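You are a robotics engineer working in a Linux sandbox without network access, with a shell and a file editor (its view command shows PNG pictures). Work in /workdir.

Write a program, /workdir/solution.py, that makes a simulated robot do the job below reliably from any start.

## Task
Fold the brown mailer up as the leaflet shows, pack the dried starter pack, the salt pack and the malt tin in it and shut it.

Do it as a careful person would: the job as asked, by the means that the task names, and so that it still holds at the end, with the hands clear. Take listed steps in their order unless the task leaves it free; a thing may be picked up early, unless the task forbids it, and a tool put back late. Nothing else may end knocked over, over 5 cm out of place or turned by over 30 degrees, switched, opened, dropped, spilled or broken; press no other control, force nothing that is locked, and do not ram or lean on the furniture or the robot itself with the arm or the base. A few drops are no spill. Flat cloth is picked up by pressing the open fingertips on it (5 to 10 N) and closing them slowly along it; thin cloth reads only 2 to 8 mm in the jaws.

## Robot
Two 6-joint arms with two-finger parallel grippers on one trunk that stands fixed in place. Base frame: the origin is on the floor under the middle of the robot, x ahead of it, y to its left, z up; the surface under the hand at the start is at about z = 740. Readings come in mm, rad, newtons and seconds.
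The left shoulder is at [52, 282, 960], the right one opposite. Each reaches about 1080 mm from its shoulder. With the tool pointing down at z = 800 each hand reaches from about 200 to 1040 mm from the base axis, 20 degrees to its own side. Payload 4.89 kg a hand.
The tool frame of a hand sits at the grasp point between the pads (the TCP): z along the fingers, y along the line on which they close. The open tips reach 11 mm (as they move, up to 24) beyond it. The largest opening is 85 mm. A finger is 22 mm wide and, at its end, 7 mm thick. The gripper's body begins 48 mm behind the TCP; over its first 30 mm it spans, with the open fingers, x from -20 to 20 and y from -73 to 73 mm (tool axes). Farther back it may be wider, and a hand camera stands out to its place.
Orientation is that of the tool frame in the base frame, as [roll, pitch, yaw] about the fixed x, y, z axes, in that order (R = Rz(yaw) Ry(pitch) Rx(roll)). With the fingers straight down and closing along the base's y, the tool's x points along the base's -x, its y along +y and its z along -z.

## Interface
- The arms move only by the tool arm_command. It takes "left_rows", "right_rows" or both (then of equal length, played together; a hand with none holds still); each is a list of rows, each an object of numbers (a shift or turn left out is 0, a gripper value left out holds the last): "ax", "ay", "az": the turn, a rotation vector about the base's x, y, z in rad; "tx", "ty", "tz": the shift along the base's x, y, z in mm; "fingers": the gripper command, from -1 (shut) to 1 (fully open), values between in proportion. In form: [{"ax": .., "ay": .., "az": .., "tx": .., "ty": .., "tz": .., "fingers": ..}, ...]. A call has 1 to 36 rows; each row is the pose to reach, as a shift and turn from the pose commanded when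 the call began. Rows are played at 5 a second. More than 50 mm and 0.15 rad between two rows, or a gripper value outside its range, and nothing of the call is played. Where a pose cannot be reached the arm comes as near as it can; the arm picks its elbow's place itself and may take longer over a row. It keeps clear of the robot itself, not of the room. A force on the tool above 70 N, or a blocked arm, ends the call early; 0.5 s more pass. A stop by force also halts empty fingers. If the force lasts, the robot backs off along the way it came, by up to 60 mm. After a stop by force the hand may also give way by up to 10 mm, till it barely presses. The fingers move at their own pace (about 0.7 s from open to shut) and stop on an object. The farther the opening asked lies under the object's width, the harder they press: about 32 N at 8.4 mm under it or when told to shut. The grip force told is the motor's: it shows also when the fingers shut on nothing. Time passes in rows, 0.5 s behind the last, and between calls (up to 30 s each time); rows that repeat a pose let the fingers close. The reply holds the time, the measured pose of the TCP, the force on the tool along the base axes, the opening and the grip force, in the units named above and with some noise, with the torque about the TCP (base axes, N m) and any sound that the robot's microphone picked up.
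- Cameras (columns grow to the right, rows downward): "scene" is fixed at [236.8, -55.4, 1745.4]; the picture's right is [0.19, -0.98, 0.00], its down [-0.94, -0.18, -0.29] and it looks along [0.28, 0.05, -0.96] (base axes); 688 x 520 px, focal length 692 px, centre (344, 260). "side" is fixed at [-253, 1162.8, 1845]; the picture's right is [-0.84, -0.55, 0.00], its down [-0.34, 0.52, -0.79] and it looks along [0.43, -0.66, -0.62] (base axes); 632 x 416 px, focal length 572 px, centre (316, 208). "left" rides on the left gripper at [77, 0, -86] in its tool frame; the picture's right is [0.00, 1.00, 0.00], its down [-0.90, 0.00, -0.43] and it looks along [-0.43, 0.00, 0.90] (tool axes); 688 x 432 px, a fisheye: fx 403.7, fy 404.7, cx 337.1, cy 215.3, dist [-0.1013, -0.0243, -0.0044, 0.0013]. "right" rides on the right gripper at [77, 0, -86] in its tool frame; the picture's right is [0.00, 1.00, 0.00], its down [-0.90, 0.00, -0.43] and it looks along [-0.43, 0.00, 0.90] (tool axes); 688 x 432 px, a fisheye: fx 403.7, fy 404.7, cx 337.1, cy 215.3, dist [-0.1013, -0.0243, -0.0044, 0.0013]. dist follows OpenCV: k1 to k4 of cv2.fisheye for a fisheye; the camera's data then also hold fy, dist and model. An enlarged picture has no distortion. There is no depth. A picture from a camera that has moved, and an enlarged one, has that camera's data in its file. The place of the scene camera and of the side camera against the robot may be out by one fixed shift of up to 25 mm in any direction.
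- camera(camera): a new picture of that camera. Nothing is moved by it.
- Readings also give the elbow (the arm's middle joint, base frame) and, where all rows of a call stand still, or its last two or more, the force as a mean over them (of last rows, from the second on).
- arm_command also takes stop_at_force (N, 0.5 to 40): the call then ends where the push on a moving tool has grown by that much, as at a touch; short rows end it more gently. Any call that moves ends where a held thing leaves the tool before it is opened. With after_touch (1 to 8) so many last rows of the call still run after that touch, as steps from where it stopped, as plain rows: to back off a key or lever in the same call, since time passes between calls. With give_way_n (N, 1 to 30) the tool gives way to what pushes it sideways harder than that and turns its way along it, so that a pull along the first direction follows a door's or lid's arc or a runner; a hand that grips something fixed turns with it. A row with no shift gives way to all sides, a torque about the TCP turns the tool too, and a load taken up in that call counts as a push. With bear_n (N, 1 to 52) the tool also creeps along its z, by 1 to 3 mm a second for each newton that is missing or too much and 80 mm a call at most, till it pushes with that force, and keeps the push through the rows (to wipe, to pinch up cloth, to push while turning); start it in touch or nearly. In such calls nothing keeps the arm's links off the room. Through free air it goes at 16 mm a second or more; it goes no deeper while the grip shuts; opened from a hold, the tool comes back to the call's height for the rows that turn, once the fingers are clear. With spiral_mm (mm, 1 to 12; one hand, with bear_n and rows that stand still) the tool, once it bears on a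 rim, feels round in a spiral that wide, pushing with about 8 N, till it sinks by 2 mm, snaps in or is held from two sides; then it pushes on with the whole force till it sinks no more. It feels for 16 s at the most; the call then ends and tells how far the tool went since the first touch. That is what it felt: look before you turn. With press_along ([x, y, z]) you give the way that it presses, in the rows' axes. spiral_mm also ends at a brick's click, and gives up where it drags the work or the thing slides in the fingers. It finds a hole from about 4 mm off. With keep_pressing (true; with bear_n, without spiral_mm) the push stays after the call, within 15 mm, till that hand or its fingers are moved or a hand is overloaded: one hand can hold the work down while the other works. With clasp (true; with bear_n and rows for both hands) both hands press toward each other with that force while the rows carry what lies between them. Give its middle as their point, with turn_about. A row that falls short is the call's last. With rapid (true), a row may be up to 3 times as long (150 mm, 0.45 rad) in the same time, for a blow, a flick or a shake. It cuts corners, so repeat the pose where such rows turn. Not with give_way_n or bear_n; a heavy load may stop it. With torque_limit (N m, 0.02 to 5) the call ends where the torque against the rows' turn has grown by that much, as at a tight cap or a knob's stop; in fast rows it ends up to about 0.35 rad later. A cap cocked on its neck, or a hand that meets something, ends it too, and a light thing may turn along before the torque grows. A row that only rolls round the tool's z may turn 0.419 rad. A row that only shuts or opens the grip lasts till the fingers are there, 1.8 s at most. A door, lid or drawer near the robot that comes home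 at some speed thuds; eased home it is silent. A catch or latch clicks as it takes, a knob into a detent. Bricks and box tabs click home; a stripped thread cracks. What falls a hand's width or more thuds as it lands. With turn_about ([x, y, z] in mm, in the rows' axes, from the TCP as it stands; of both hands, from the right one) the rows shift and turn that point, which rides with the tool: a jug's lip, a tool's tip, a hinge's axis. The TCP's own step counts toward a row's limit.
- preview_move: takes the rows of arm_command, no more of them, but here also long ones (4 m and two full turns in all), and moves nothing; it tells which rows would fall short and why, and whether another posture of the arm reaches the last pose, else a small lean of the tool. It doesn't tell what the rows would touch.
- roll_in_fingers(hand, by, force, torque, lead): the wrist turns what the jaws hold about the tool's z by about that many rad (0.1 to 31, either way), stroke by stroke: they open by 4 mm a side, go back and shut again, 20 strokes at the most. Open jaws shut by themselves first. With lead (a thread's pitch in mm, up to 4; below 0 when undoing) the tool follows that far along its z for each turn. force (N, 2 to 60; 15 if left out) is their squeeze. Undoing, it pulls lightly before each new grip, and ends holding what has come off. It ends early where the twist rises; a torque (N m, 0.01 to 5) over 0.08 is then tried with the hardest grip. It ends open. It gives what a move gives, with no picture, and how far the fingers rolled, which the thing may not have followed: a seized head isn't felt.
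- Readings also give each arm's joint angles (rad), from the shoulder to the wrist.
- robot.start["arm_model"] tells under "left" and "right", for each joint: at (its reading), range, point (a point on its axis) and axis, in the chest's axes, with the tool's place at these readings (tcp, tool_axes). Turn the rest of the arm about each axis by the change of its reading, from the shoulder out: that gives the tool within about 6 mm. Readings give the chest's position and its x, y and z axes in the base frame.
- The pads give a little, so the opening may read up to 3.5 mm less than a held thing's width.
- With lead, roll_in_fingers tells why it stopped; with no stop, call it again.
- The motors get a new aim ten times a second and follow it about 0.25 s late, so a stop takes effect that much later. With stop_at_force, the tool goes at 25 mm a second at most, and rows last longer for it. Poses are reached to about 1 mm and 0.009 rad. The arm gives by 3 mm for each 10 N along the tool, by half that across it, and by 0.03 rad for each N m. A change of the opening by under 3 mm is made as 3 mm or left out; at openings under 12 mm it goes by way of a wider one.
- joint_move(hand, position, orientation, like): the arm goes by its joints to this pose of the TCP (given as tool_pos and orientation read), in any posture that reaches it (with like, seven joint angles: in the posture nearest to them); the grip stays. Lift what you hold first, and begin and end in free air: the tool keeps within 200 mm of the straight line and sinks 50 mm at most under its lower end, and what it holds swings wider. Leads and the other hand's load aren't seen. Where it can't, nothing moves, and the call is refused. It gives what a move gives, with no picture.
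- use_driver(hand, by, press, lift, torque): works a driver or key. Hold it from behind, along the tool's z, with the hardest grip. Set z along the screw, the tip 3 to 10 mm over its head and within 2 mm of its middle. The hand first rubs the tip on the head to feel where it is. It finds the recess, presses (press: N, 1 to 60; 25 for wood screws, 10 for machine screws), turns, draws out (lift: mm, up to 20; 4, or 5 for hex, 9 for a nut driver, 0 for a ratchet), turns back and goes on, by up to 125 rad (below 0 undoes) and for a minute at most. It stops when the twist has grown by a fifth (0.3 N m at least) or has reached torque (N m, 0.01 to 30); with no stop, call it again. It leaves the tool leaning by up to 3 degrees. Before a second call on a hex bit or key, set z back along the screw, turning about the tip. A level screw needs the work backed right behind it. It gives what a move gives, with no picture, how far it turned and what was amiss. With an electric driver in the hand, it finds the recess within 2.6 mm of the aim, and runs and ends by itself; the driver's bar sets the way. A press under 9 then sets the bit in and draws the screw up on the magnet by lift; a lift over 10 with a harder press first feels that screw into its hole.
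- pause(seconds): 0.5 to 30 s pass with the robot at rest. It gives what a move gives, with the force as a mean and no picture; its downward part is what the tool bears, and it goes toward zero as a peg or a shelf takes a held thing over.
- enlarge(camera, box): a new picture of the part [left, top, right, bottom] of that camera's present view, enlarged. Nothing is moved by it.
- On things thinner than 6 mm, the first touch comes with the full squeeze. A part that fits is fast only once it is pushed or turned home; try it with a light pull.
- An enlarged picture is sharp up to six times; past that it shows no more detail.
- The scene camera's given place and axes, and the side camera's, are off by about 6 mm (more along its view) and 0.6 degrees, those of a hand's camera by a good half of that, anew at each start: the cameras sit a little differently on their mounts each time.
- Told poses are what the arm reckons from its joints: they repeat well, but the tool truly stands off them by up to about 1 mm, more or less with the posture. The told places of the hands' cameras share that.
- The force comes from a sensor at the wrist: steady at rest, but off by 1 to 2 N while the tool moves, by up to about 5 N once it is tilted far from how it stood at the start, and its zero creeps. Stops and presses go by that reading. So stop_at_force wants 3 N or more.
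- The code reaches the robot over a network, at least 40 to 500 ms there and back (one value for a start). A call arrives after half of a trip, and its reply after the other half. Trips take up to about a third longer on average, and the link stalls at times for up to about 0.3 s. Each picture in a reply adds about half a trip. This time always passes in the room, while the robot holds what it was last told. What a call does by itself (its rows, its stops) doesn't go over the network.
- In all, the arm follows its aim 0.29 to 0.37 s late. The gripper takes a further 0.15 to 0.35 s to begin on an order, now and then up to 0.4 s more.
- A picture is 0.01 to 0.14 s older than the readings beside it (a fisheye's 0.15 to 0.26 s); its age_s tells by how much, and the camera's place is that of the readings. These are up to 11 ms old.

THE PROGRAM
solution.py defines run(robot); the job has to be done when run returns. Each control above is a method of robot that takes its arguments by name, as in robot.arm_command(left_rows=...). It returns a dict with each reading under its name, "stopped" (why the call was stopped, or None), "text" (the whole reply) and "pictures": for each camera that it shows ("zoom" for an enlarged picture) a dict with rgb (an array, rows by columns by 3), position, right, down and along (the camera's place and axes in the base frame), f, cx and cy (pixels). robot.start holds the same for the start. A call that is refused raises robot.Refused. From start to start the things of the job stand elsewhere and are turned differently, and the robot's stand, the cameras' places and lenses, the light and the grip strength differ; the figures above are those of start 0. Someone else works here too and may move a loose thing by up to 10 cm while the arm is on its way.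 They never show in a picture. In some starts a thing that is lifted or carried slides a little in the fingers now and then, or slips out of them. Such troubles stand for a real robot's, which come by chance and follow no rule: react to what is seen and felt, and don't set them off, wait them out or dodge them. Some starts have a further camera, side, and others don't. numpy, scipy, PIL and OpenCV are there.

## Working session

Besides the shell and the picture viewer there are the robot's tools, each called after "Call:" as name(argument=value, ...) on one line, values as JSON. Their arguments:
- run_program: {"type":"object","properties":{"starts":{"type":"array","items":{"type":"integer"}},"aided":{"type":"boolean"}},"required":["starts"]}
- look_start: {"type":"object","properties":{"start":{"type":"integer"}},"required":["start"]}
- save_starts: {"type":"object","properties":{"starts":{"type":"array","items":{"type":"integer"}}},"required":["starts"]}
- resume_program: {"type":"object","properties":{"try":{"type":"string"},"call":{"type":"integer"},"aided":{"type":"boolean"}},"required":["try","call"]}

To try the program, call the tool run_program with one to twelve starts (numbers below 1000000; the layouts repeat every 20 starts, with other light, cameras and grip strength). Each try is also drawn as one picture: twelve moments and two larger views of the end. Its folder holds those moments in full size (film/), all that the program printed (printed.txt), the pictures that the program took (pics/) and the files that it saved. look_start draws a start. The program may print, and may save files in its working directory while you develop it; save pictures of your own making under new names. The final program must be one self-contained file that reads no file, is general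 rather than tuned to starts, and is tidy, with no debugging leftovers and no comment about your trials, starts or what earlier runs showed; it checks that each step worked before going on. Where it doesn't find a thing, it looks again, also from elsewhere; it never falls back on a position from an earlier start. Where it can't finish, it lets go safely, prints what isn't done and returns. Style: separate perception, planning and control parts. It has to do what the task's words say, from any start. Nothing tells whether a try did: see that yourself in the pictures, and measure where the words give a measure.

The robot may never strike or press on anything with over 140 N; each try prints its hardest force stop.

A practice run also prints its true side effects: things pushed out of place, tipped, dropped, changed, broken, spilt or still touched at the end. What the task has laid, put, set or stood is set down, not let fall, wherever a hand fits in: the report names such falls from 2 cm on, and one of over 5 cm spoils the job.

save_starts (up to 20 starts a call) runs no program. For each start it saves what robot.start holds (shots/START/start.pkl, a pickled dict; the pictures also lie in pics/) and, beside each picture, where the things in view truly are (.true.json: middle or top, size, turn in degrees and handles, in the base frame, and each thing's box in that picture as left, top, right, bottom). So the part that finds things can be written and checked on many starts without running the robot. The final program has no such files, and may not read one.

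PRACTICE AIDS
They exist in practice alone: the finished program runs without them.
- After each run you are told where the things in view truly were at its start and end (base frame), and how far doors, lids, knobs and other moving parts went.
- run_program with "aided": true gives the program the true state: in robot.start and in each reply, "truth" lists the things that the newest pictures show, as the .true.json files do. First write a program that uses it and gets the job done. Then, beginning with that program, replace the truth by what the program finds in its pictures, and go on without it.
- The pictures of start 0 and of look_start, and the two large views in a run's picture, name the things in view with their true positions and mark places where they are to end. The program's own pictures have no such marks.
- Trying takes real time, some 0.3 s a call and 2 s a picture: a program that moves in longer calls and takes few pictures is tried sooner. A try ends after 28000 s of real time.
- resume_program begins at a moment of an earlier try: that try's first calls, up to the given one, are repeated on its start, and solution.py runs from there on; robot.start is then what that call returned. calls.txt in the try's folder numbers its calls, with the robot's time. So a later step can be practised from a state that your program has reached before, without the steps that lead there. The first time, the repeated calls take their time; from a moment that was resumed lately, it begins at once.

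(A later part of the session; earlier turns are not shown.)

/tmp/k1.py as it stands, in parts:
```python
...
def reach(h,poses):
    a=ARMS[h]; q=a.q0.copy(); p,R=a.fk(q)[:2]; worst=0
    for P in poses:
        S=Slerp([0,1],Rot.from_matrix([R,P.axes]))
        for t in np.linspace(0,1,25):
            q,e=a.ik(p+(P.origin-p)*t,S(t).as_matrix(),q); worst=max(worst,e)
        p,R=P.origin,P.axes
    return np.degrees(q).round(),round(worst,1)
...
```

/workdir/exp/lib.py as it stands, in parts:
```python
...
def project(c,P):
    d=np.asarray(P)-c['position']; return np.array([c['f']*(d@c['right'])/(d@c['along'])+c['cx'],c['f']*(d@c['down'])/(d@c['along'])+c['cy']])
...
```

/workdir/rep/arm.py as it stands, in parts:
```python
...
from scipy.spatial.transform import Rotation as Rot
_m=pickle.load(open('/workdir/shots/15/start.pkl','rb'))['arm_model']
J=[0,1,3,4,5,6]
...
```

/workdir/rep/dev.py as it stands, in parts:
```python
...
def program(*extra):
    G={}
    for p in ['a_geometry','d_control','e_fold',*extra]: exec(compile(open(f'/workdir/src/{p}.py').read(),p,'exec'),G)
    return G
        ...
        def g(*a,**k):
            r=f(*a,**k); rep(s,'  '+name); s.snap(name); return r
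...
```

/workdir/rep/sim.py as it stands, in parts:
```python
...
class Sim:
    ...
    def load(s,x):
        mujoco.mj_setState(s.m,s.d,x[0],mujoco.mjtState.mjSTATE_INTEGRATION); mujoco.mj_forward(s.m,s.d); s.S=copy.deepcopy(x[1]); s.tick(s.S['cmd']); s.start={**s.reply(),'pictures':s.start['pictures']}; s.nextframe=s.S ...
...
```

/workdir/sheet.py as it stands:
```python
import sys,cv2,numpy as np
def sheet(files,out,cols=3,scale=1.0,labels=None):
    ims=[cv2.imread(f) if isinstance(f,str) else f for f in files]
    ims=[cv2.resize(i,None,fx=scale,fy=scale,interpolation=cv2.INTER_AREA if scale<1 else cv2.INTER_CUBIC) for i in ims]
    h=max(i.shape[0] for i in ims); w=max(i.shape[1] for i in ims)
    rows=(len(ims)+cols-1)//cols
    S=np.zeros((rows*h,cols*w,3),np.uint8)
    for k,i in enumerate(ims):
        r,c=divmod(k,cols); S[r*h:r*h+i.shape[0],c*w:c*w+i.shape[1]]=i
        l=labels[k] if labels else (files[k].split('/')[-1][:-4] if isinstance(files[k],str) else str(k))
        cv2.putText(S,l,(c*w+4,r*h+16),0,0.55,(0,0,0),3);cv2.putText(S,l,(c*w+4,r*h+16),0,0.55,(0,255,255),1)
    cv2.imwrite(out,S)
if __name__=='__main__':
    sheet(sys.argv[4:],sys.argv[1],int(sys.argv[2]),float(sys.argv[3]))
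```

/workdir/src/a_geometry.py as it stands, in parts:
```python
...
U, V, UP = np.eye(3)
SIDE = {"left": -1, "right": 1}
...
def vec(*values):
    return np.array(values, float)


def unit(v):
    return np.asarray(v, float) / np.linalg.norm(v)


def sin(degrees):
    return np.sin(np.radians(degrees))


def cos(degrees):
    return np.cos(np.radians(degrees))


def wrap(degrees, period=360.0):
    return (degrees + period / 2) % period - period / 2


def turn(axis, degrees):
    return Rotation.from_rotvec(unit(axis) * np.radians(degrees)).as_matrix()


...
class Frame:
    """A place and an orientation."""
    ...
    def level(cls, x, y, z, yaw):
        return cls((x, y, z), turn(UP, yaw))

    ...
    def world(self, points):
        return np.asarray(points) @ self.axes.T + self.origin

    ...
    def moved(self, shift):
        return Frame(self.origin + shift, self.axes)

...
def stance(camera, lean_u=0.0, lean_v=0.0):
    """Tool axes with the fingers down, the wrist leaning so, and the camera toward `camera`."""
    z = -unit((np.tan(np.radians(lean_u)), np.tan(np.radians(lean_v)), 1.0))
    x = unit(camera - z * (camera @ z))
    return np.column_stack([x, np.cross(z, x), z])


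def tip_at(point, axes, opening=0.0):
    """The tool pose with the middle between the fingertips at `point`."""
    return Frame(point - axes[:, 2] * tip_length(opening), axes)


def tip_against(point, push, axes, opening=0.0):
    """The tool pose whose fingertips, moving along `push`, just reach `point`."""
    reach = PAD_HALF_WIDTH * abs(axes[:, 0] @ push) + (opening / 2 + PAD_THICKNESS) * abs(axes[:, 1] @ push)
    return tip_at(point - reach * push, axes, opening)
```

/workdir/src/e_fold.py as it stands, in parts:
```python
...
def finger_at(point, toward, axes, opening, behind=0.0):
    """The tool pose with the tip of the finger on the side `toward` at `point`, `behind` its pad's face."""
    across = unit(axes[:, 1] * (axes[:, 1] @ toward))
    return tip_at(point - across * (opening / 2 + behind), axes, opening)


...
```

Call:
resume_program(try="022_start15", call=187, aided=true)

```text
start 15: the program ran to its end; ended at 573 s after 45 calls; force stops 0; side effects: none; picture: runs/023_start15/film.png
truly, at the start (base frame, mm): brown mailer middle [438.0, 126.0, 741.0], turned -105.0 degrees; dried starter pack middle [510.0, -119.0, 748.0], turned 171.0 degrees; brown mailer inside top [442.0, 125.0, 743.0], turned -105.0 degrees; salt pack middle [635.0, -127.0, 748.0], turned 94.0 degrees; malt tin middle [382.0, -257.0, 748.0], turned 127.0 degrees; lid disc middle [590.0, -360.0, 750.0], turned -90.0 degrees; raisin jar middle [525.0, -490.0, 799.0], turned -90.0 degrees; jar seal middle [495.0, -350.0, 745.0], turned -90.0 degrees; stoneware weight middle [405.0, -360.0, 752.0], turned -90.0 degrees; leaflet middle [804.0, -490.0, 873.0], turned -90.0 degrees; brown mailer left lid wing middle [622.0, 183.0, 741.0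], turned to 0.0 degrees (shut 90.0, open 0.0); bored bung middle [405.0, -445.0, 749.0], turned -90.0 degrees; brown mailer lid middle [595.0, 83.0, 741.0], turned to -0.0 degrees (shut 90.0, open 0.0); brown mailer left back ear middle [546.0, 213.0, 741.0], turned to 0.0 degrees (shut 90.0, open 0.0); brown mailer back wall middle [517.0, 104.0, 741.0], turned to -0.0 degrees (shut 90.0, open 0.0); brown mailer tuck flap middle [669.0, 62.0, 741.0], turned to -0.0 degrees (shut 90.0, open 0.0)
truly, at the end (base frame, mm): brown mailer middle [416.0, 398.0, 741.0], turned -95.0 degrees; dried starter pack middle [419.0, 445.0, 751.0], turned -180.0 degrees; brown mailer inside top [420.0, 397.0, 743.0], turned -95.0 degrees; salt pack middle [635.0, -127.0, 748.0], turned 94.0 degrees; malt tin middle [432.0, 335.0, 751.0], turned 123.0 degrees; brown mailer back wall middle [468.0, 393.0, 772.0], turned to 89.5 degrees (shut 90.0, open 0.0); brown mailer lid middle [469.0, 393.0, 852.0], turned to -0.7 degrees (shut 90.0, open 0.0); brown mailer left back ear middle [453.0, 485.0, 771.0], turned to 89.4 degrees (shut 90.0, open 0.0); brown mailer tuck flap middle [452.0, 394.0, 922.0], turned to 42.7 degrees (shut 90.0, open 0.0); brown mailer left inner wall middle [424.0, 484.0, 773.0], turned to 88.9 degrees (shut 90.0, open 0.0); brown mailer left lid wing middle [454.0, 476.0, 853.0], turned to 91.3 degrees (shut 90.0, open 0.0); brown mailer left wall top middle [424.0, 488.0, 803.0], turned to 90.4 degrees (shut 90.0, open 0.0); brown mailer left outer wall middle [425.0, 491.0, 772.0], turned to 89.5 degrees (shut 90.0, open 0.0); brown mailer right back ear middle [437.0, 305.0, 771.0], turned to 89.4 degrees (shut 90.0, open 0.0); brown mailer right inner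 wall middle [409.0, 312.0, 773.0], turned to 92.5 degrees (shut 90.0, open 0.0); brown mailer front wall middle [365.0, 402.0, 772.0], turned to 89.1 degrees (shut 90.0, open 0.0)
truly, parts that move: brown mailer left lid wing turns from 90 (shut) to 0 (open) degrees: 0 at the start, -1.4 to 160.2 on the way, 91.3 at the end; brown mailer lid turns from 90 (shut) to 0 (open) degrees: -0 at the start, -2.9 to 3.7 on the way, -0.7 at the end; brown mailer left back ear turns from 90 (shut) to 0 (open) degrees: 0 at the start, 0 to 89.8 on the way, 89.4 at the end; brown mailer back wall turns from 90 (shut) to 0 (open) degrees: -0 at the start, -0 to 90.8 on the way, 89.5 at the end; brown mailer tuck flap turns from 90 (shut) to 0 (open) degrees: -0 at the start, -0 to 42.7 on the way, 42.7 at the end; brown mailer left front ear turns from 90 (shut) to 0 (open) degrees: 88.2 at the start, 88.2 to 89.8 on the way, 89.4 at the end; brown mailer front wall turns from 90 (shut) to 0 (open) degrees: 88 at the start, 85.3 to 89.6 on the way, 89.1 at the end; brown mailer left outer wall turns from 90 (shut) to 0 (open) degrees: 44.2 at the start, 44.2 to 90.3 on the way, 89.5 at the end
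start t476 420 396 -96.6  lwt=91 lfe=89 low=90 liw=88 lbe=89 rwt=87 fw=89
packed t476 420 396 -96.6  
  wait t515 420 396 -97.1  llw=160 rfe=89 riw=92 row=90 lid=-3 R[-0.  -0.8  5.6] w3.1
lwing t520 419 397 -96.2  rbe=89 bw=89 lid=-1 R[-2.1 -1.1  4.7] w2.8
  wait t550 420 398 -96.2  rlw=154 L[-1.5  1.   4.8] w3.1 R[-1.4 -3.2  1.7] w0.0
wings t560 419 398 -96.3  llw=91 rlw=88
stop t568 416 398 -95.1   L[-1.2  2.3  0.8] w0.0
    > t571.9 right hand out of reach, approached as far as the arm can: row 9 (row 9: the arm would meet the other arm; short by 8.0 mm and 0.0 rad)
TROUBLE the right hand fell 47 mm short
trouble t572 416 398 -95.1  tf=43 L[-1.2  2.4  0.6] w0.0
```

```bash
cd /workdir; python3 - <<'E'
import pickle,numpy as np
np.set_printoptions(precision=2,suppress=True,linewidth=160)
s=pickle.load(open('shots/15/start.pkl','rb'))
for h in('left','right'):
    m=s['arm_model'][h]
    for k,v in m.items(): print(h,k,np.array(v).round(2).tolist())
print([k for k in s]); print(s['chest position'],s['chest axes'])
for n in (0,6,8,13):
    t=pickle.load(open(f'shots/{n}/start.pkl','rb')); print(n,t['chest position'],t['left_tool_pos'],t['right_tool_pos'],np.array(t['left_joint angles']),np.array(t['arm_model']['left']['point'])[0])
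E
python3 sheet.py view/a.png 5 0.42 $(for i in $(seq 0 19); do echo shots/$i/pics/000_scene.png; done)
```

```text
left at [0.22, 0.25, 0.0, 1.49, 1.74, 1.57, 0.22]
left range [[-2.97, 2.97], [-1.66, 1.95], [0.0, 0.0], [0.03, 2.86], [-1.15, 4.76], [-2.97, 2.97], [-3.05, 3.05]]
left point [[60.0, 420.0, 0.0], [30.1, 285.3, 0.0], [30.1, 285.3, 0.0], [162.3, 390.1, 411.5], [539.6, 306.4, 345.7], [512.1, 182.4, 345.7], [609.6, 160.7, 245.6]]
left axis [[0.0, 0.0, -1.0], [0.22, 0.98, 0.0], [0.0, 0.0, 0.0], [0.22, 0.98, 0.0], [-0.22, -0.98, 0.0], [0.98, -0.22, -0.0], [0.0, 0.0, 1.0]]Traceback (most recent call last):
  File "<stdin>", line 6, in <module>
numpy._core._exceptions._UFuncOutputCastingError: Cannot cast ufunc 'multiply' output from dtype('float64') to dtype('bool') with casting rule 'same_kind'
```

View /workdir/view/a.png

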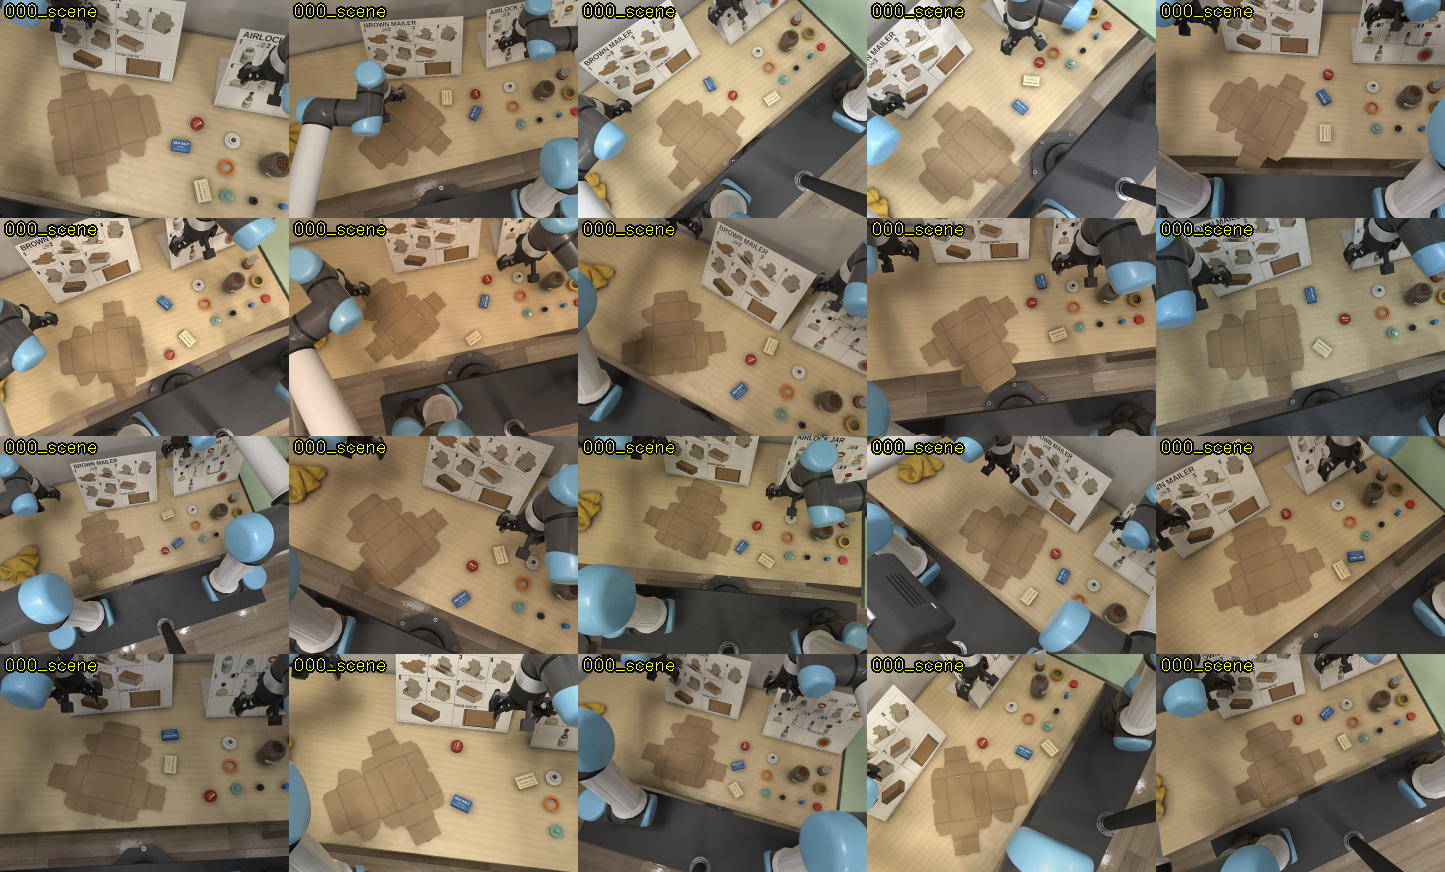

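```bash
cd /workdir; python3 - <<'E'
import pickle,numpy as np
np.set_printoptions(precision=2,suppress=True,linewidth=160)
s=pickle.load(open('shots/15/start.pkl','rb'))
for h in('left','right'):
    m=s['arm_model'][h]
    for k,v in m.items():
        if h=='right' or k not in('at','range','point','axis'): print(h,k,np.array(v,float).round(2).tolist())
print([k for k in s if 'left' not in k and 'right' not in k]); print(s['chest position'],s['chest axes'])
for n in (0,6,8,13):
    t=pickle.load(open(f'shots/{n}/start.pkl','rb')); print(n,t['chest position'],t['left_tool_pos'],t['right_tool_pos'],np.array(t['left_joint angles']),np.array(t['arm_model']['left']['point'])[0],np.array(t['arm_model']['left']['at']))
print({k:(type(v).__name__) for k,v in s['pictures']['left'].items()})
print([ (n,'side' in pickle.load(open(f'shots/{n}/start.pkl','rb'))['pictures']) for n in range(20)])
E
cat rect.py
```

```text
left slides [0.0, 0.0, 0.0, 0.0, 0.0, 0.0, 0.0]
left tcp [609.5, 160.7, 103.6]
left tool_axes [[-1.0, -0.0, 0.0], [-0.0, 1.0, -0.0], [-0.0, -0.0, -1.0]]
right at [-0.13, 0.09, 0.0, 1.82, 1.92, 1.57, -0.13]
right range [[-2.97, 2.97], [-1.66, 1.95], [0.0, 0.0], [0.03, 2.86], [-1.15, 4.76], [-2.97, 2.97], [-3.05, 3.05]]
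right point [[60.0, -420.0, 0.0], [77.5, -283.1, 0.0], [77.5, -283.1, 0.0], [100.6, -418.1, 423.1], [466.2, -464.7, 289.4], [482.2, -338.8, 289.4], [581.4, -351.4, 189.4]]
right axis [[0.0, 0.0, 1.0], [0.13, 0.99, 0.0], [0.0, 0.0, 0.0], [0.13, 0.99, 0.0], [-0.13, -0.99, 0.0], [-0.99, 0.13, 0.0], [-0.0, 0.0, -1.0]]
right slides [0.0, 0.0, 0.0, 0.0, 0.0, 0.0, 0.0]
right tcp [581.4, -351.4, 47.3]
right tool_axes [[-1.0, 0.0, 0.0], [0.0, 1.0, 0.0], [-0.0, 0.0, -1.0]]
['stopped', 'text', 'time', 'chest position', 'chest axes', 'pictures', 'arm_model']
[0.1, -0.1, 960.1] [[1.0, 0.0004, 0.0], [-0.0004, 1.0, 0.0], [0.0, 0.0, 1.0]]
0 [0.0, -0.1, 959.8] [691.2, 248.7, 996.2] [606.6, -305.8, 986.4] [0.06 0.4  0.   1.47 1.86 1.57 0.06] [ 60. 420.   0.] [0.06 0.4  0.   1.47 1.86 1.57 0.06]
6 [0.0, 0.0, 959.8] [559.7, 510.5, 1056.0] [557.3, -60.7, 1050.5] [-0.45  0.02  0.    1.78  1.79  1.57 -0.45] [ 60. 420.   0.] [-0.45  0.02  0.    1.78  1.79  1.57 -0.45]
8 [0.0, -0.0, 960.0] [726.8, 335.8, 975.5] [572.6, -216.9, 1081.0] [-0.07  0.46  0.    1.44  1.89  1.57 -0.07] [ 60. 420.   0.] [-0.08  0.46  0.    1.44  1.89  1.57 -0.08]
13 [0.2, 0.1, 959.8] [499.4, 254.1, 1082.2] [603.0, -241.7, 1024.5] [ 0.07 -0.09  0.    1.81  1.72  1.57  0.07] [ 60. 420.   0.] [ 0.07 -0.09  0.    1.81  1.72  1.57  0.07]
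{'position': 'ndarray', 'right': 'ndarray', 'down': 'ndarray', 'along': 'ndarray', 'f': 'float', 'cx': 'float', 'cy': 'float', 'fy': 'float', 'dist': 'ndarray', 'model': 'str', 'age_s': 'float', 'rgb': 'ndarray'}
[(0, True), (1, True), (2, True), (3, True), (4, True), (5, True), (6, True), (7, True), (8, True), (9, True), (10, True), (11, True), (12, True), (13, True), (14, True), (15, True), (16, True), (17, True), (18, True), (19, True)]
import json,cv2,numpy as np
def load(p):
    d=json.load(open(p+'.json')); d={k:(np.array(v) if isinstance(v,list) else v) for k,v in d.items()}
    d['rgb']=cv2.imread(p+'.png')[:,:,::-1].copy(); return d
def project(c,P):
    d=P-c['position']; x=d@c['right']; y=d@c['down']; z=d@c['along']
    if c.get('model')=='fisheye':
        r=np.hypot(x,y)+1e-9; th=np.arctan2(r,z); k=c['dist']
        td=th*(1+k[0]*th**2+k[1]*th**4+k[2]*th**6+k[3]*th**8)
        return np.stack([c['f']*td*x/r+c['cx'],c['fy']*td*y/r+c['cy']],-1)
    return np.stack([c['f']*x/z+c['cx'],c['f']*y/z+c['cy']],-1)
def rect(c,cen,yaw,xr,yr,s,z):
    u=np.arange(xr[0],xr[1],1/s); v=np.arange(yr[1],yr[0],-1/s)
    U,V=np.meshgrid(u,v); a=np.radians(yaw)
    P=np.stack([cen[0]+U*np.cos(a)-V*np.sin(a),cen[1]+U*np.sin(a)+V*np.cos(a),0*U+z],-1)
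    q=project(c,P).astype(np.float32)
    return cv2.remap(c['rgb'],q[...,0],q[...,1],cv2.INTER_CUBIC)
```

```bash
cd /workdir; cat > src/c_arms.py <<'E'

# ======================================================================================
# Planning: what the arms can reach
# ======================================================================================

HAND_CAPSULES = [((0, 0, 18), (0, 0, -10), 13), ((0, -14, -25), (0, 14, -25), 19), ((0, -46, -65), (0, 46, -65), 22),
                 ((0, 0, -105), (0, 0, -150), 41), ((-38, 0, -95), (-38, 0, -112), 22), ((40, 0, -122), (81, 0, -101), 12),
                 ((81, 0, -101), (82, 0, -103), 23)]


def gaps(first, second):
    """The clearance between each capsule (end, end, radius) of one set and each of another."""
    (a, b, r), (c, d, s) = first, second
    points = a[:, None] + (b - a)[:, None] * np.linspace(0, 1, 12)[:, None]
    offsets, along = points[:, :, None] - c, d - c
    part = np.clip(np.sum(offsets * along, -1) / np.sum(along * along, -1), 0, 1)
    return np.linalg.norm(offsets - part[..., None] * along, axis=-1).min(1) - r[:, None] - s


class Arm:
    """The kinematics of one arm, from the robot's own description of it."""

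    JOINTS = [0, 1, 3, 4, 5, 6]

    def __init__(self, start, hand):
        model = {key: np.array(value, float) for key, value in start["arm_model"][hand].items()}
        chest = Frame(start["chest position"], np.transpose(start["chest axes"]))
        self.rest, self.limits = model["at"][self.JOINTS], model["range"][self.JOINTS]
        self.points = chest.world(model["point"][self.JOINTS])
        self.axes = np.array([unit(chest.axes @ axis) for axis in model["axis"][self.JOINTS]])
        self.tool = chest * Frame(model["tcp"], Rotation.from_matrix(model["tool_axes"].T).as_matrix())

    def forward(self, joints):
        """The tool's pose, and a point and the direction of each joint's axis."""
        spins = Rotation.from_rotvec(self.axes * (joints - self.rest)[:, None]).as_matrix()
        link, points, axes = Frame(np.zeros(3), np.eye(3)), [], []
        for point, axis, spin in zip(self.points, self.axes, spins):
            points.append(link.world(point))
            axes.append(link.axes @ axis)
            link = link * Frame(point - spin @ point, spin)
        return link * self.tool, np.array(points), np.array(axes)

    def _refine(self, pose, joints):
        for _ in range(25):
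            tool, points, axes = self.forward(joints)
            miss = np.r_[pose.origin - tool.origin, 300 * Rotation.from_matrix(pose.axes @ tool.axes.T).as_rotvec()]
            if np.linalg.norm(miss) < 0.5:
                return joints
            rates = np.c_[np.cross(axes, tool.origin - points), 300 * axes].T
            change = np.linalg.solve(rates.T @ rates + 60 * np.eye(6), rates.T @ miss)
            joints = joints + change * min(1, 0.4 / np.abs(change).max())
        return None

    def solve(self, pose, near=None):
        """Joint angles for the pose, going on from `near` or else in the resting posture; None if out of reach."""
        if near is None:
            upright = Rotation.align_vectors([self.tool.axes[:, 2]], [pose.axes[:, 2]])[0].as_matrix()
            joints = self._refine(Frame(pose.origin, upright.T @ self.tool.axes), self.rest)
            joints = None if joints is None else self._refine(pose, joints)
            if joints is not None:
                joints[5] = wrap(joints[5], 2 * np.pi)
        else:
            joints = self._refine(pose, near)
        if joints is None or np.any(np.abs(joints - self.limits.mean(1)) > np.ptp(self.limits, axis=1) / 2 - 0.05):
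            return None
        return joints

    def follow(self, poses, joints=None):
        """Joint angles along a path, or None if the arm can't keep to it."""
        result = []
        for pose in poses:
            joints = self.solve(pose, joints)
            if joints is None:
                return None
            result.append(joints)
        return result

    def capsules(self, joints):
        tool, (base, shoulder, elbow, wrist, roll, flange), axes = self.forward(joints)
        side, along = unit(shoulder - base), tool.axes[:, 2]
        upper = elbow + side * ((shoulder - elbow) @ side)
        parts = [(base - UP * 120, base + UP * 20, 62), (base, shoulder + side * 15, 60), (shoulder, upper, 55),
                 (upper + side * 15, elbow, 58), (elbow, wrist, 42), (wrist - side * 10, roll, 42),
                 (roll + (roll - flange) * 0.15, flange, 42), (flange - along * 115, flange - along * 5, 40)]
        parts += [(tool.world(a), tool.world(b), r) for a, b, r in HAND_CAPSULES]
        return tuple(np.array(each, float) for each in zip(*parts))

    def own_gap(self, capsules):
        """How near the wrist and hand come to the arm's own foot and upper arm."""
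        return gaps([each[:3] for each in capsules], [each[6:] for each in capsules]).min()
E
sed -i "s/\['a_geometry','d_control','e_fold',\*extra\]/['a_geometry','c_arms','d_control','e_fold',*extra]/" rep/dev.py
sed -i "s#src/a_geometry.py src/d_control.py#src/a_geometry.py src/c_arms.py src/d_control.py#" mk
cat > /tmp/k4.py <<'E'
from dev import *
vars().update({k:v for k,v in program().items() if k[0]!='_'})
S=pickle.load(open('/workdir/shots/15/start.pkl','rb')); A={h:Arm(S,h) for h in SIDE}
def rep2(tag,L,R):
    q={h:A[h].solve(p) for h,p in zip(SIDE,(L,R))}
    if any(v is None for v in q.values()): print(tag,q); return
    c={h:A[h].capsules(q[h]) for h in SIDE}; g=gaps(c['left'],c['right'])
    print(tag,'gap %.0f'%g.min(),np.unravel_index(g.argmin(),g.shape),'own',[round(A[h].own_gap(c[h])) for h in SIDE],np.degrees(q['left']).round(),np.degrees(q['right']).round())
stop=tip_against(vec(0,51.1,26),-V,turn(UP,-38)@stance(U,-52)); start=finger_at(vec(10,51.6-27,62.5+145),-V,stance(U),44)
for X,Y,yaw in((416,398,-95.1),(419,280,-90.8)):
    b=Frame.level(X,Y,740,yaw)
    for u in (70,60,50,40,0): rep2((Y,u),b*stop,b*start.moved(vec(u,0,30)))
b=Frame.level(430,280,740,-90)
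for lean in(-10,-20,-24,-28,-34): rep2(lean,b*tip_at(vec(-90,-16,30),stance(-V,0,lean),10),b*start.moved(vec(300,0,0)))
t=time.time(); [A['left'].solve(b*stop) for _ in range(20)]; print((time.time()-t)/20)
E
./r /tmp/k4.py 2>&1 | sed 's/np.int64//g'; grep -rh "robot's body" runs/*/printed.txt | cut -c1-250 | head
```

```text
(398, 70) gap 45 ((3), (7)) own [271, 281] [-26.  35. 105.  90.  74.  13.] [ 52.  51.  37.  88.  90. -32.]
(398, 60) gap 40 ((3), (7)) own [271, 281] [-26.  35. 105.  90.  74.  13.] [ 53.  53.  32.  86.  90. -32.]
(398, 50) gap 37 ((3), (7)) own [271, 282] [-26.  35. 105.  90.  74.  13.] [ 53.  56.  28.  84.  90. -32.]
(398, 40) gap 34 ((3), (7)) own [271, 283] [-26.  35. 105.  90.  74.  13.] [ 54.  59.  22.  81.  90. -31.]
(398, 0) {'left': array([-0.5,  0.6,  1.8,  1.6,  1.3,  0.2]), 'right': None}
(280, 70) gap 108 ((3), (7)) own [260, 278] [-16.  33. 110.  97.  63.  23.] [ 46.  35.  65. 100.  90. -43.]
(280, 60) gap 101 ((3), (7)) own [260, 278] [-16.  33. 110.  97.  63.  23.] [ 47.  36.  63.  99.  90. -42.]
(280, 50) gap 95 ((14), (8)) own [260, 278] [-16.  33. 110.  97.  63.  23.] [ 47.  37.  61.  98.  90. -42.]
(280, 40) gap 87 ((14), (8)) own [260, 278] [-16.  33. 110.  97.  63.  23.] [ 48.  39.  59.  97.  90. -41.]
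(280, 0) gap 62 ((14), (8)) own [260, 279] [-16.  33. 110.  97.  63.  23.] [ 50.  44.  49.  93.  90. -39.]
-10 gap 317 ((7), (12)) own [61, 270] [-16.   6. 153. 169.  87. -16.] [ 30.  13. 101. 114.  90. -60.]
-20 gap 334 ((7), (12)) own [13, 270] [-19.  12. 161. 191.  84. -18.] [ 30.  13. 101. 114.  90. -60.]
-24 {'left': None, 'right': array([ 0.5,  0.2,  1.8,  2. ,  1.6, -1.1])}
-28 {'left': None, 'right': array([ 0.5,  0.2,  1.8,  2. ,  1.6, -1.1])}
-34 {'left': None, 'right': array([ 0.5,  0.2,  1.8,  2. ,  1.6, -1.1])}
0.0012289881706237793
    > t340.4 left hand out of reach, approached as far as the arm can: row 3 (row 3: the arm would meet the robot's body; short by 3.0 mm and 0.087 rad)
```

```bash
cd /workdir; ls runs/016_start15/pics/*.png runs/016_start35/pics/*.png runs/023_start15/pics/*.png | sed 's/.*runs.//' | tr '\n' ' '; cat > /tmp/p1.py <<'E'
import cv2,numpy as np,sys
out=[]
for f in sys.argv[1:]:
    im=cv2.imread(f)[:,:,::-1].astype(np.float32); b=cv2.GaussianBlur(im,(0,0),1.0); L=np.log(b+6)
    a=L[...,0]-L[...,1]; c=L[...,1]-L[...,2]
    ok=(b.min(2)>60)&(c>.08); H,xe,ye=np.histogram2d(a[ok],c[ok],bins=60,range=[[-.1,.5],[0,.6]]); H=cv2.GaussianBlur(H,(0,0),1)
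    i,j=np.unravel_index(H.argmax(),H.shape); a0,c0=xe[i]+.005,ye[j]+.005; print(f,'%.2f %.2f'%(a0,c0))
    g=lambda x:np.repeat(np.clip(128+x*128,0,255).astype(np.uint8)[...,None],3,2)
    out.append(np.hstack([cv2.resize(x,(450,310),interpolation=cv2.INTER_AREA) for x in(im[...,::-1].astype(np.uint8),g((a-a0)/.15),g((c-c0)/.25))]))
cv2.imwrite('/workdir/view/a.png',np.vstack(out))
E
python3 /tmp/p1.py $(ls runs/016_start15/pics/*zoom.png | sed -n '4p;7p') $(ls runs/023_start15/pics/*right.png | sed -n '1p') shots/9/pics/000_scene.png
```

```text
016_start15/pics/000_left.png 016_start15/pics/000_right.png 016_start15/pics/000_scene.png 016_start15/pics/000_side.png 016_start15/pics/001_scene.png 016_start15/pics/022_zoom.png 016_start15/pics/032_zoom.png 016_start15/pics/045_zoom.png 016_start15/pics/069_zoom.png 016_start15/pics/082_zoom.png 016_start15/pics/099_zoom.png 016_start15/pics/115_zoom.png 016_start15/pics/131_zoom.png 016_start15/pics/137_zoom.png 016_start15/pics/145_zoom.png 016_start15/pics/150_zoom.png 016_start15/pics/151_zoom.png 016_start35/pics/000_left.png 016_start35/pics/000_right.png 016_start35/pics/000_scene.png 016_start35/pics/000_side.png 016_start35/pics/001_scene.png 016_start35/pics/020_zoom.png 016_start35/pics/030_zoom.png 016_start35/pics/040_zoom.png 016_start35/pics/062_zoom.png 016_start35/pics/075_zoom.png 016_start35/pics/092_zoom.png 016_start35/pics/108_zoom.png 016_start35/pics/123_zoom.png 016_start35/pics/128_zoom.png 016_start35/pics/137_zoom.png 016_start35/pics/142_zoom.png 016_start35/pics/143_zoom.png 023_start15/pics/227_zoom.png 023_start15/pics/228_left.png 023_start15/pics/229_scene.png 023_start15/pics/230_zoom.png 023_start15/pics/231_left.png 023_start15/pics/232_right.png 023_start15/pics/247_zoom.png 023_start15/pics/248_left.png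 023_start15/pics/249_right.png 023_start15/pics/267_zoom.png 023_start15/pics/268_left.png 023_start15/pics/269_right.png 023_start15/pics/272_zoom.png 023_start15/pics/273_right.png 023_start15/pics/275_zoom.png runs/016_start15/pics/069_zoom.png 0.08 0.23
runs/016_start15/pics/115_zoom.png 0.08 0.23
runs/023_start15/pics/232_right.png 0.11 0.24
shots/9/pics/000_scene.png 0.07 0.21
```

View /workdir/view/a.png

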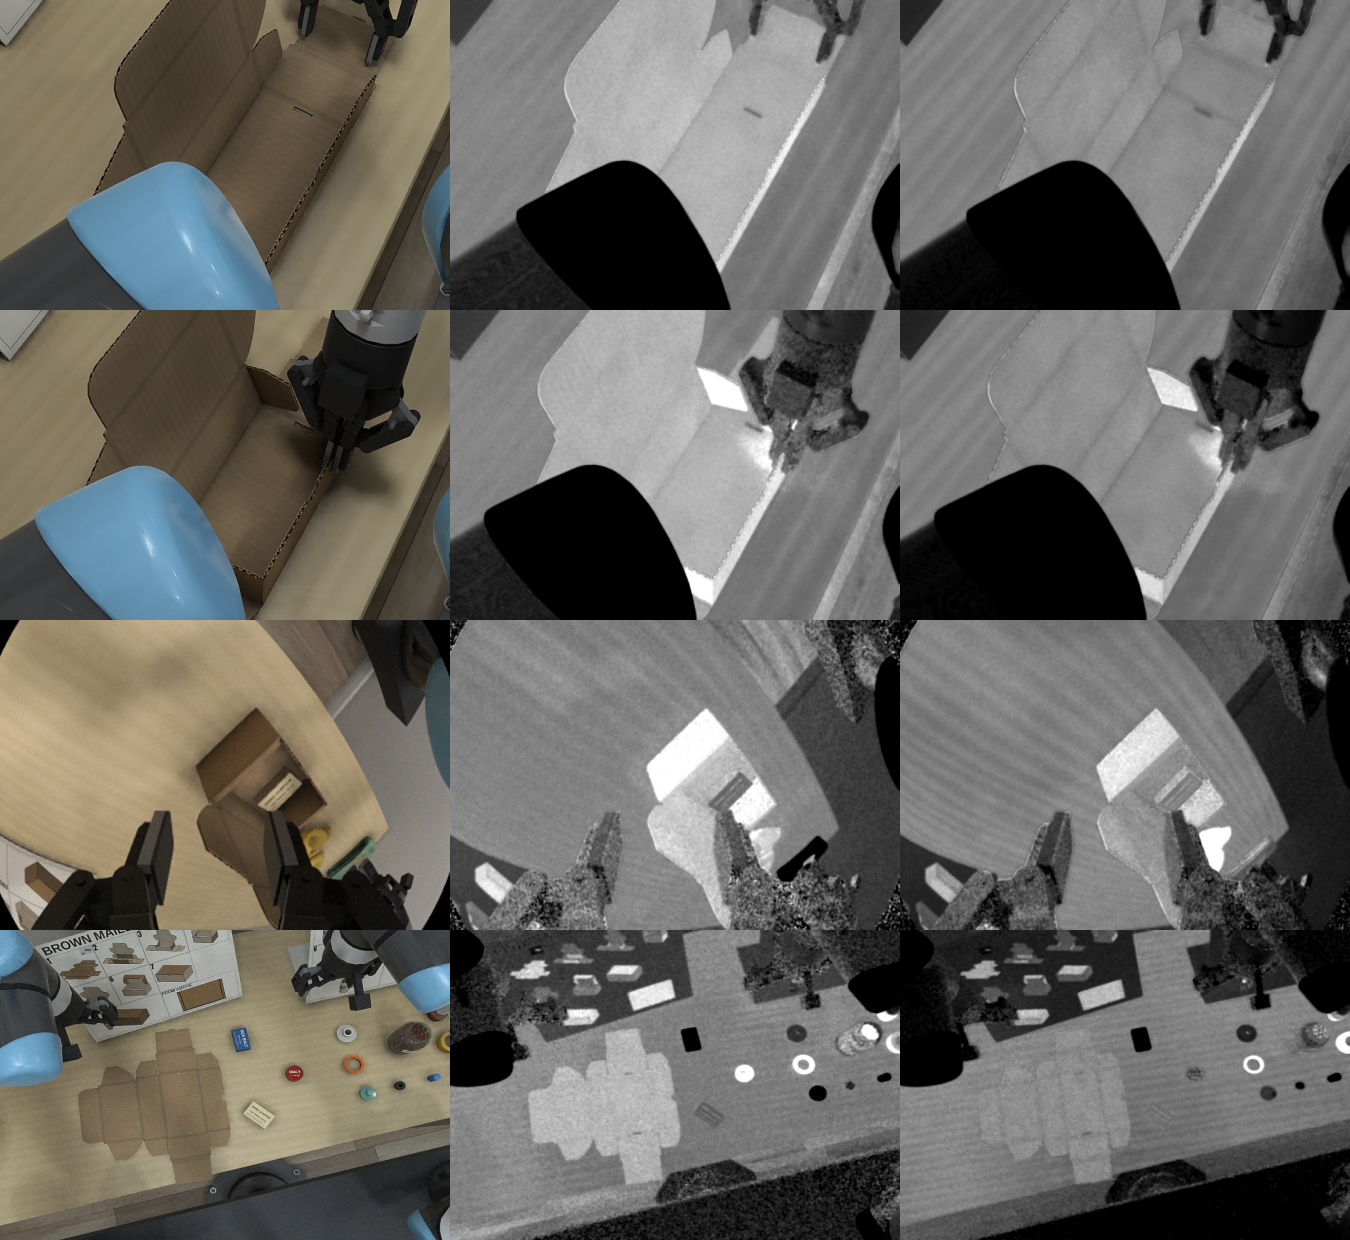

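```bash
cd /workdir; cat > /tmp/p2.py <<'E'
import cv2,numpy as np,sys,glob,pickle,json
sys.path.insert(0,'/workdir'); from rect import *
def feats(c,P):
    q=project(c,P); H,W=c['rgb'].shape[:2]; ok=((P-c['position'])@c['along']>50)&(q[:,0]>2)&(q[:,0]<W-2)&(q[:,1]>2)&(q[:,1]<H-2)
    if ok.sum()<12: return None
    b=cv2.GaussianBlur(c['rgb'].astype(np.float32),(0,0),.8); v=b[q[ok,1].round().astype(int),q[ok,0].round().astype(int)]; L=np.log(v+6)
    return np.c_[L[:,0]-L[:,1],L[:,1]-L[:,2],v[:,1]]
def mode(F):
    F=F[F[:,2]>50]; d=((F[:,None,0]-F[None,:,0])/.02)**2+((F[:,None,1]-F[None,:,1])/.04)**2; i=np.exp(-d).sum(1).argmax(); return np.median(F[d[i]<2],0)
def grid(c,yaw,a,b,z,n=8):
    u,v=[x.ravel() for x in np.meshgrid(np.linspace(-a,a,n),np.linspace(-b,b,n))]; t=np.radians(yaw)
    return np.c_[c[0]+u*np.cos(t)-v*np.sin(t),c[1]+u*np.sin(t)+v*np.cos(t),0*u+z]
TAB=grid((470,50),0,150,600,740,36)
for f in sorted(glob.glob('/workdir/runs/02[23]_start15/pics/*right.png'))+sorted(glob.glob('/workdir/runs/022_start15/pics/*scene.png')):
    F=feats(load(f[:-4]),TAB); print(f[-13:-4],None if F is None else '%.3f %.3f %.0f'%tuple(mode(F)),end=' | ')
print()
for n in range(20):
    c=load(f'/workdir/shots/{n}/pics/000_scene'); T=json.load(open(f'/workdir/shots/{n}/pics/000_scene.true.json')); T={t['name']:t for t in (T if isinstance(T,list) else T['things'])}
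    m=mode(feats(c,TAB)); s='%2d table %.2f %.2f %3.0f'%(n,*m)
    for k in('brown mailer','dried starter pack','salt pack','malt tin'):
        if k not in T: continue
        b=T[k]['box']; x,y=(b[0]+b[2])//2,(b[1]+b[3])//2; r=min(b[2]-b[0],b[3]-b[1])//4
        v=cv2.GaussianBlur(c['rgb'].astype(np.float32),(0,0),.8)[y-r:y+r+1,x-r:x+r+1].reshape(-1,3); L=np.log(v+6)
        s+=' | %s %.3f %.2f %.2f'%(k[:4],np.median(L[:,0]-L[:,1])-m[0],np.median(L[:,1]-L[:,2])-m[1],np.median(v[:,1])/m[2])
    print(s)
E
python3 /tmp/p2.py; python3 sheet.py view/a.png 2 1 shots/2/pics/000_side.png shots/12/pics/000_side.png
```

```text
143_right 0.120 0.237 160 | 178_right 0.117 0.230 147 | 185_right 0.121 0.235 151 | 195_right 0.119 0.233 140 | 202_right 0.121 0.238 139 | 213_right 0.109 0.207 169 | 219_right 0.122 0.240 145 | 232_right 0.119 0.238 151 | 249_right 0.123 0.241 133 | 269_right 0.117 0.234 162 | 273_right 0.119 0.236 152 | 157_scene 0.112 0.232 116 | 173_scene 0.110 0.230 118 | 190_scene 0.112 0.232 117 | 208_scene 0.112 0.233 117 | 
 0 table 0.12 0.25 159 | brow 0.070 0.04 0.72 | drie -0.033 -0.02 1.17 | salt -0.388 -0.50 0.75 | malt 0.517 -0.08 0.46
 1 table 0.15 0.30 142 | brow 0.071 0.04 0.67 | drie -0.027 -0.02 1.16 | salt -0.361 -0.49 0.65 | malt 0.617 -0.06 0.39
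 2 table 0.10 0.24 182 | brow 0.052 0.05 0.84 | drie -0.052 -0.03 1.22 | salt -0.380 -0.47 0.71 | malt 0.472 -0.10 0.54
 3 table 0.10 0.21 194 | brow 0.050 0.05 0.79 | drie -0.061 -0.02 1.20 | salt -0.380 -0.47 0.73 | malt 0.553 -0.07 0.41
 4 table 0.13 0.25 140 | brow 0.066 0.04 0.82 | drie -0.035 -0.03 1.27 | salt -0.414 -0.52 0.69 | malt 0.570 -0.10 0.45
 5 table 0.16 0.29 176 | brow 0.056 0.04 0.82 | drie -0.106 -0.03 1.27 | salt -0.406 -0.51 0.68 | malt 0.462 -0.13 0.55
 6 table 0.21 0.33 161 | brow 0.072 0.05 0.73 | drie -0.034 -0.02 1.15 | salt -0.341 -0.47 0.72 | malt 0.615 -0.04 0.39
 7 table 0.15 0.30 138 | brow 0.073 0.04 0.67 | drie -0.033 -0.03 1.21 | salt -0.366 -0.51 0.74 | malt 0.388 -0.11 0.60
 8 table 0.15 0.27 144 | brow 0.070 0.04 0.79 | drie -0.028 -0.01 1.09 | salt -0.423 -0.52 0.59 | malt 0.595 -0.06 0.41
 9 table 0.07 0.21 139 | brow 0.065 0.03 0.79 | drie -0.036 -0.03 1.32 | salt -0.406 -0.52 0.72 | malt 0.577 -0.09 0.45
10 table 0.12 0.25 149 | brow 0.073 0.04 0.72 | drie -0.022 -0.01 1.09 | salt -0.388 -0.51 0.65 | malt 0.501 -0.12 0.52
11 table 0.16 0.29 143 | brow 0.070 0.04 0.78 | drie -0.027 -0.01 1.12 | salt -0.389 -0.52 0.73 | malt 0.548 -0.08 0.44
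12 table 0.12 0.32 145 | brow 0.071 0.04 0.74 | drie -0.031 -0.03 1.19 | salt -0.395 -0.51 0.71 | malt 0.611 -0.07 0.44
13 table 0.13 0.27 142 | brow 0.066 0.03 0.78 | drie -0.039 -0.04 1.29 | salt -0.395 -0.52 0.74 | malt 0.535 -0.12 0.48
14 table 0.15 0.31 142 | brow 0.069 0.04 0.80 | drie -0.032 -0.03 1.18 | salt -0.360 -0.50 0.65 | malt 0.487 -0.09 0.48
15 table 0.11 0.23 117 | brow 0.063 0.03 0.77 | drie -0.034 -0.02 1.24 | salt -0.372 -0.51 0.66 | malt 0.473 -0.09 0.47
16 table 0.12 0.26 174 | brow 0.053 0.06 0.78 | drie -0.027 0.00 1.00 | salt -0.409 -0.50 0.70 | malt 0.537 -0.10 0.44
17 table 0.13 0.27 138 | brow 0.067 0.04 0.76 | drie -0.036 -0.03 1.25 | salt -0.383 -0.51 0.76 | malt 0.479 -0.10 0.53
18 table 0.13 0.29 167 | brow 0.053 0.05 0.83 | drie -0.050 -0.02 1.12 | salt -0.395 -0.50 0.70 | malt 0.498 -0.09 0.50
19 table 0.13 0.28 141 | brow 0.067 0.03 0.74 | drie -0.037 -0.03 1.22 | salt -0.416 -0.53 0.69 | malt 0.534 -0.10 0.49
```

View /workdir/view/a.png

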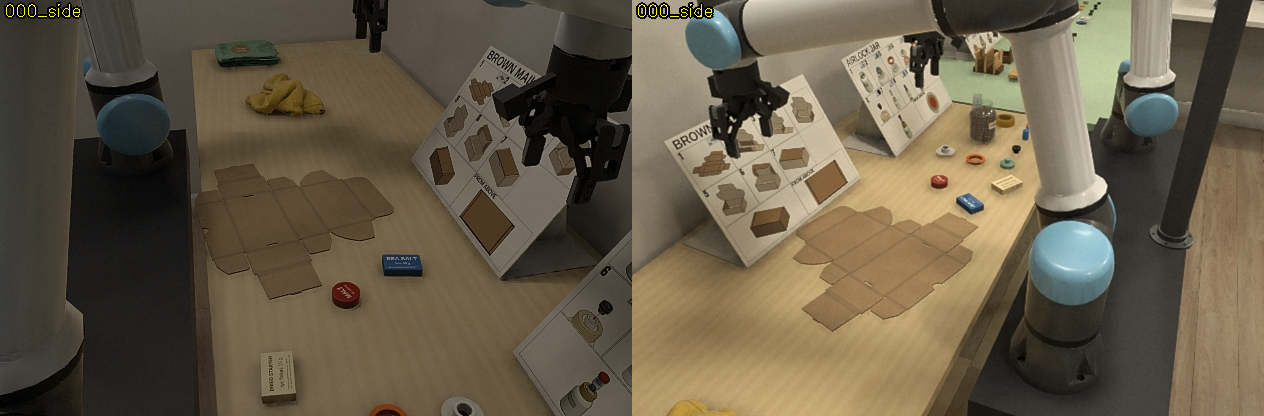

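```bash
cd /workdir; cat > /tmp/p3.py <<'E'
exec(open('/tmp/p2.py').read().split("TAB=")[0])
import matplotlib; matplotlib.use('Agg'); import matplotlib.pyplot as plt
TAB=grid((480,100),0,130,560,740,110)
fig,ax=plt.subplots(3,4,figsize=(13,8)); ax=ax.ravel()
for k,(n,cam) in enumerate([(2,'scene'),(3,'scene'),(16,'scene'),(18,'scene'),(6,'scene'),(7,'scene'),(2,'left'),(3,'left'),(5,'left'),(6,'left'),(16,'left'),(15,'left')]):
    F=feats(load(f'/workdir/shots/{n}/pics/000_{cam}'),TAB); m=mode(F[::8]); ax[k].plot(F[:,2],F[:,0]-m[0],',k'); ax[k].set_ylim(-.08,.16); ax[k].set_xlim(20,240); ax[k].set_title(f'{n} {cam} {m[0]:.2f}',fontsize=8); ax[k].grid()
plt.tight_layout(); plt.savefig('/workdir/view/a.png',dpi=90)
E
python3 /tmp/p3.py
```

```text
Traceback (most recent call last):
  File "/tmp/p3.py", line 2, in <module>
    import matplotlib; matplotlib.use('Agg'); import matplotlib.pyplot as plt
    ^^^^^^^^^^^^^^^^^
ModuleNotFoundError: No module named 'matplotlib'
```

View /workdir/view/a.png

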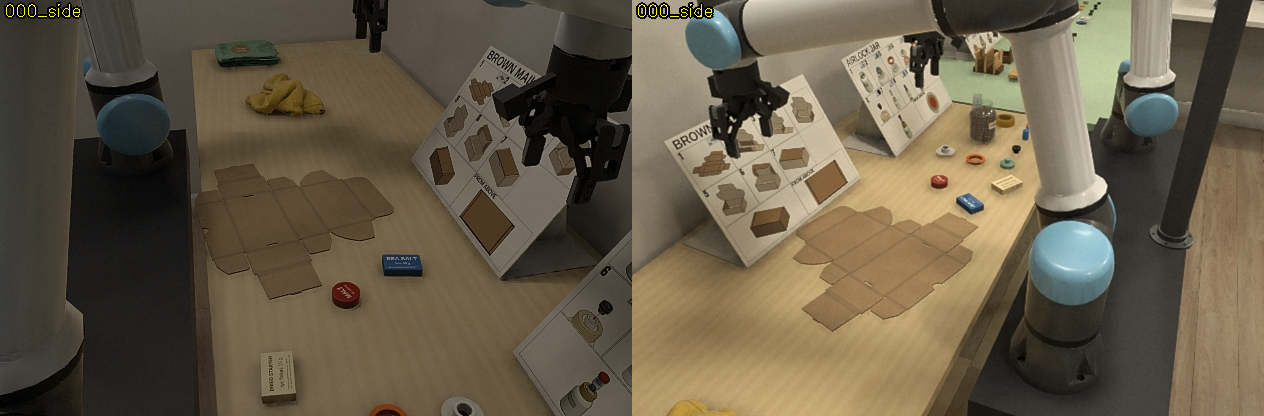

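```bash
cd /workdir; cat > /tmp/p3.py <<'E'
exec(open('/tmp/p2.py').read().split("TAB=")[0])
TAB=grid((480,100),0,130,560,740,170); O=[]
for k,(n,cam) in enumerate([(2,'scene'),(3,'scene'),(16,'scene'),(18,'scene'),(6,'scene'),(7,'scene'),(2,'left'),(3,'left'),(5,'left'),(6,'left'),(16,'left'),(15,'left')]):
    F=feats(load(f'/workdir/shots/{n}/pics/000_{cam}'),TAB); m=mode(F[::18]); H=np.histogram2d(m[0]-F[:,0],F[:,2],bins=(200,256),range=[[-.14,.06],[0,256]])[0]
    im=(255-np.clip(np.sqrt(H)*90,0,255)).astype(np.uint8); im[140]=im[90]=im[40]=160; im[:,::50]=160; im[-1]=im[:,-1]=0; cv2.putText(im,f'{n} {cam} {m[0]:.2f}',(3,14),0,.45,0); O.append(im)
cv2.imwrite('/workdir/view/a.png',np.vstack([np.hstack(O[i:i+4]) for i in (0,4,8)]))
E
python3 /tmp/p3.py
```

```text
(no output)
```

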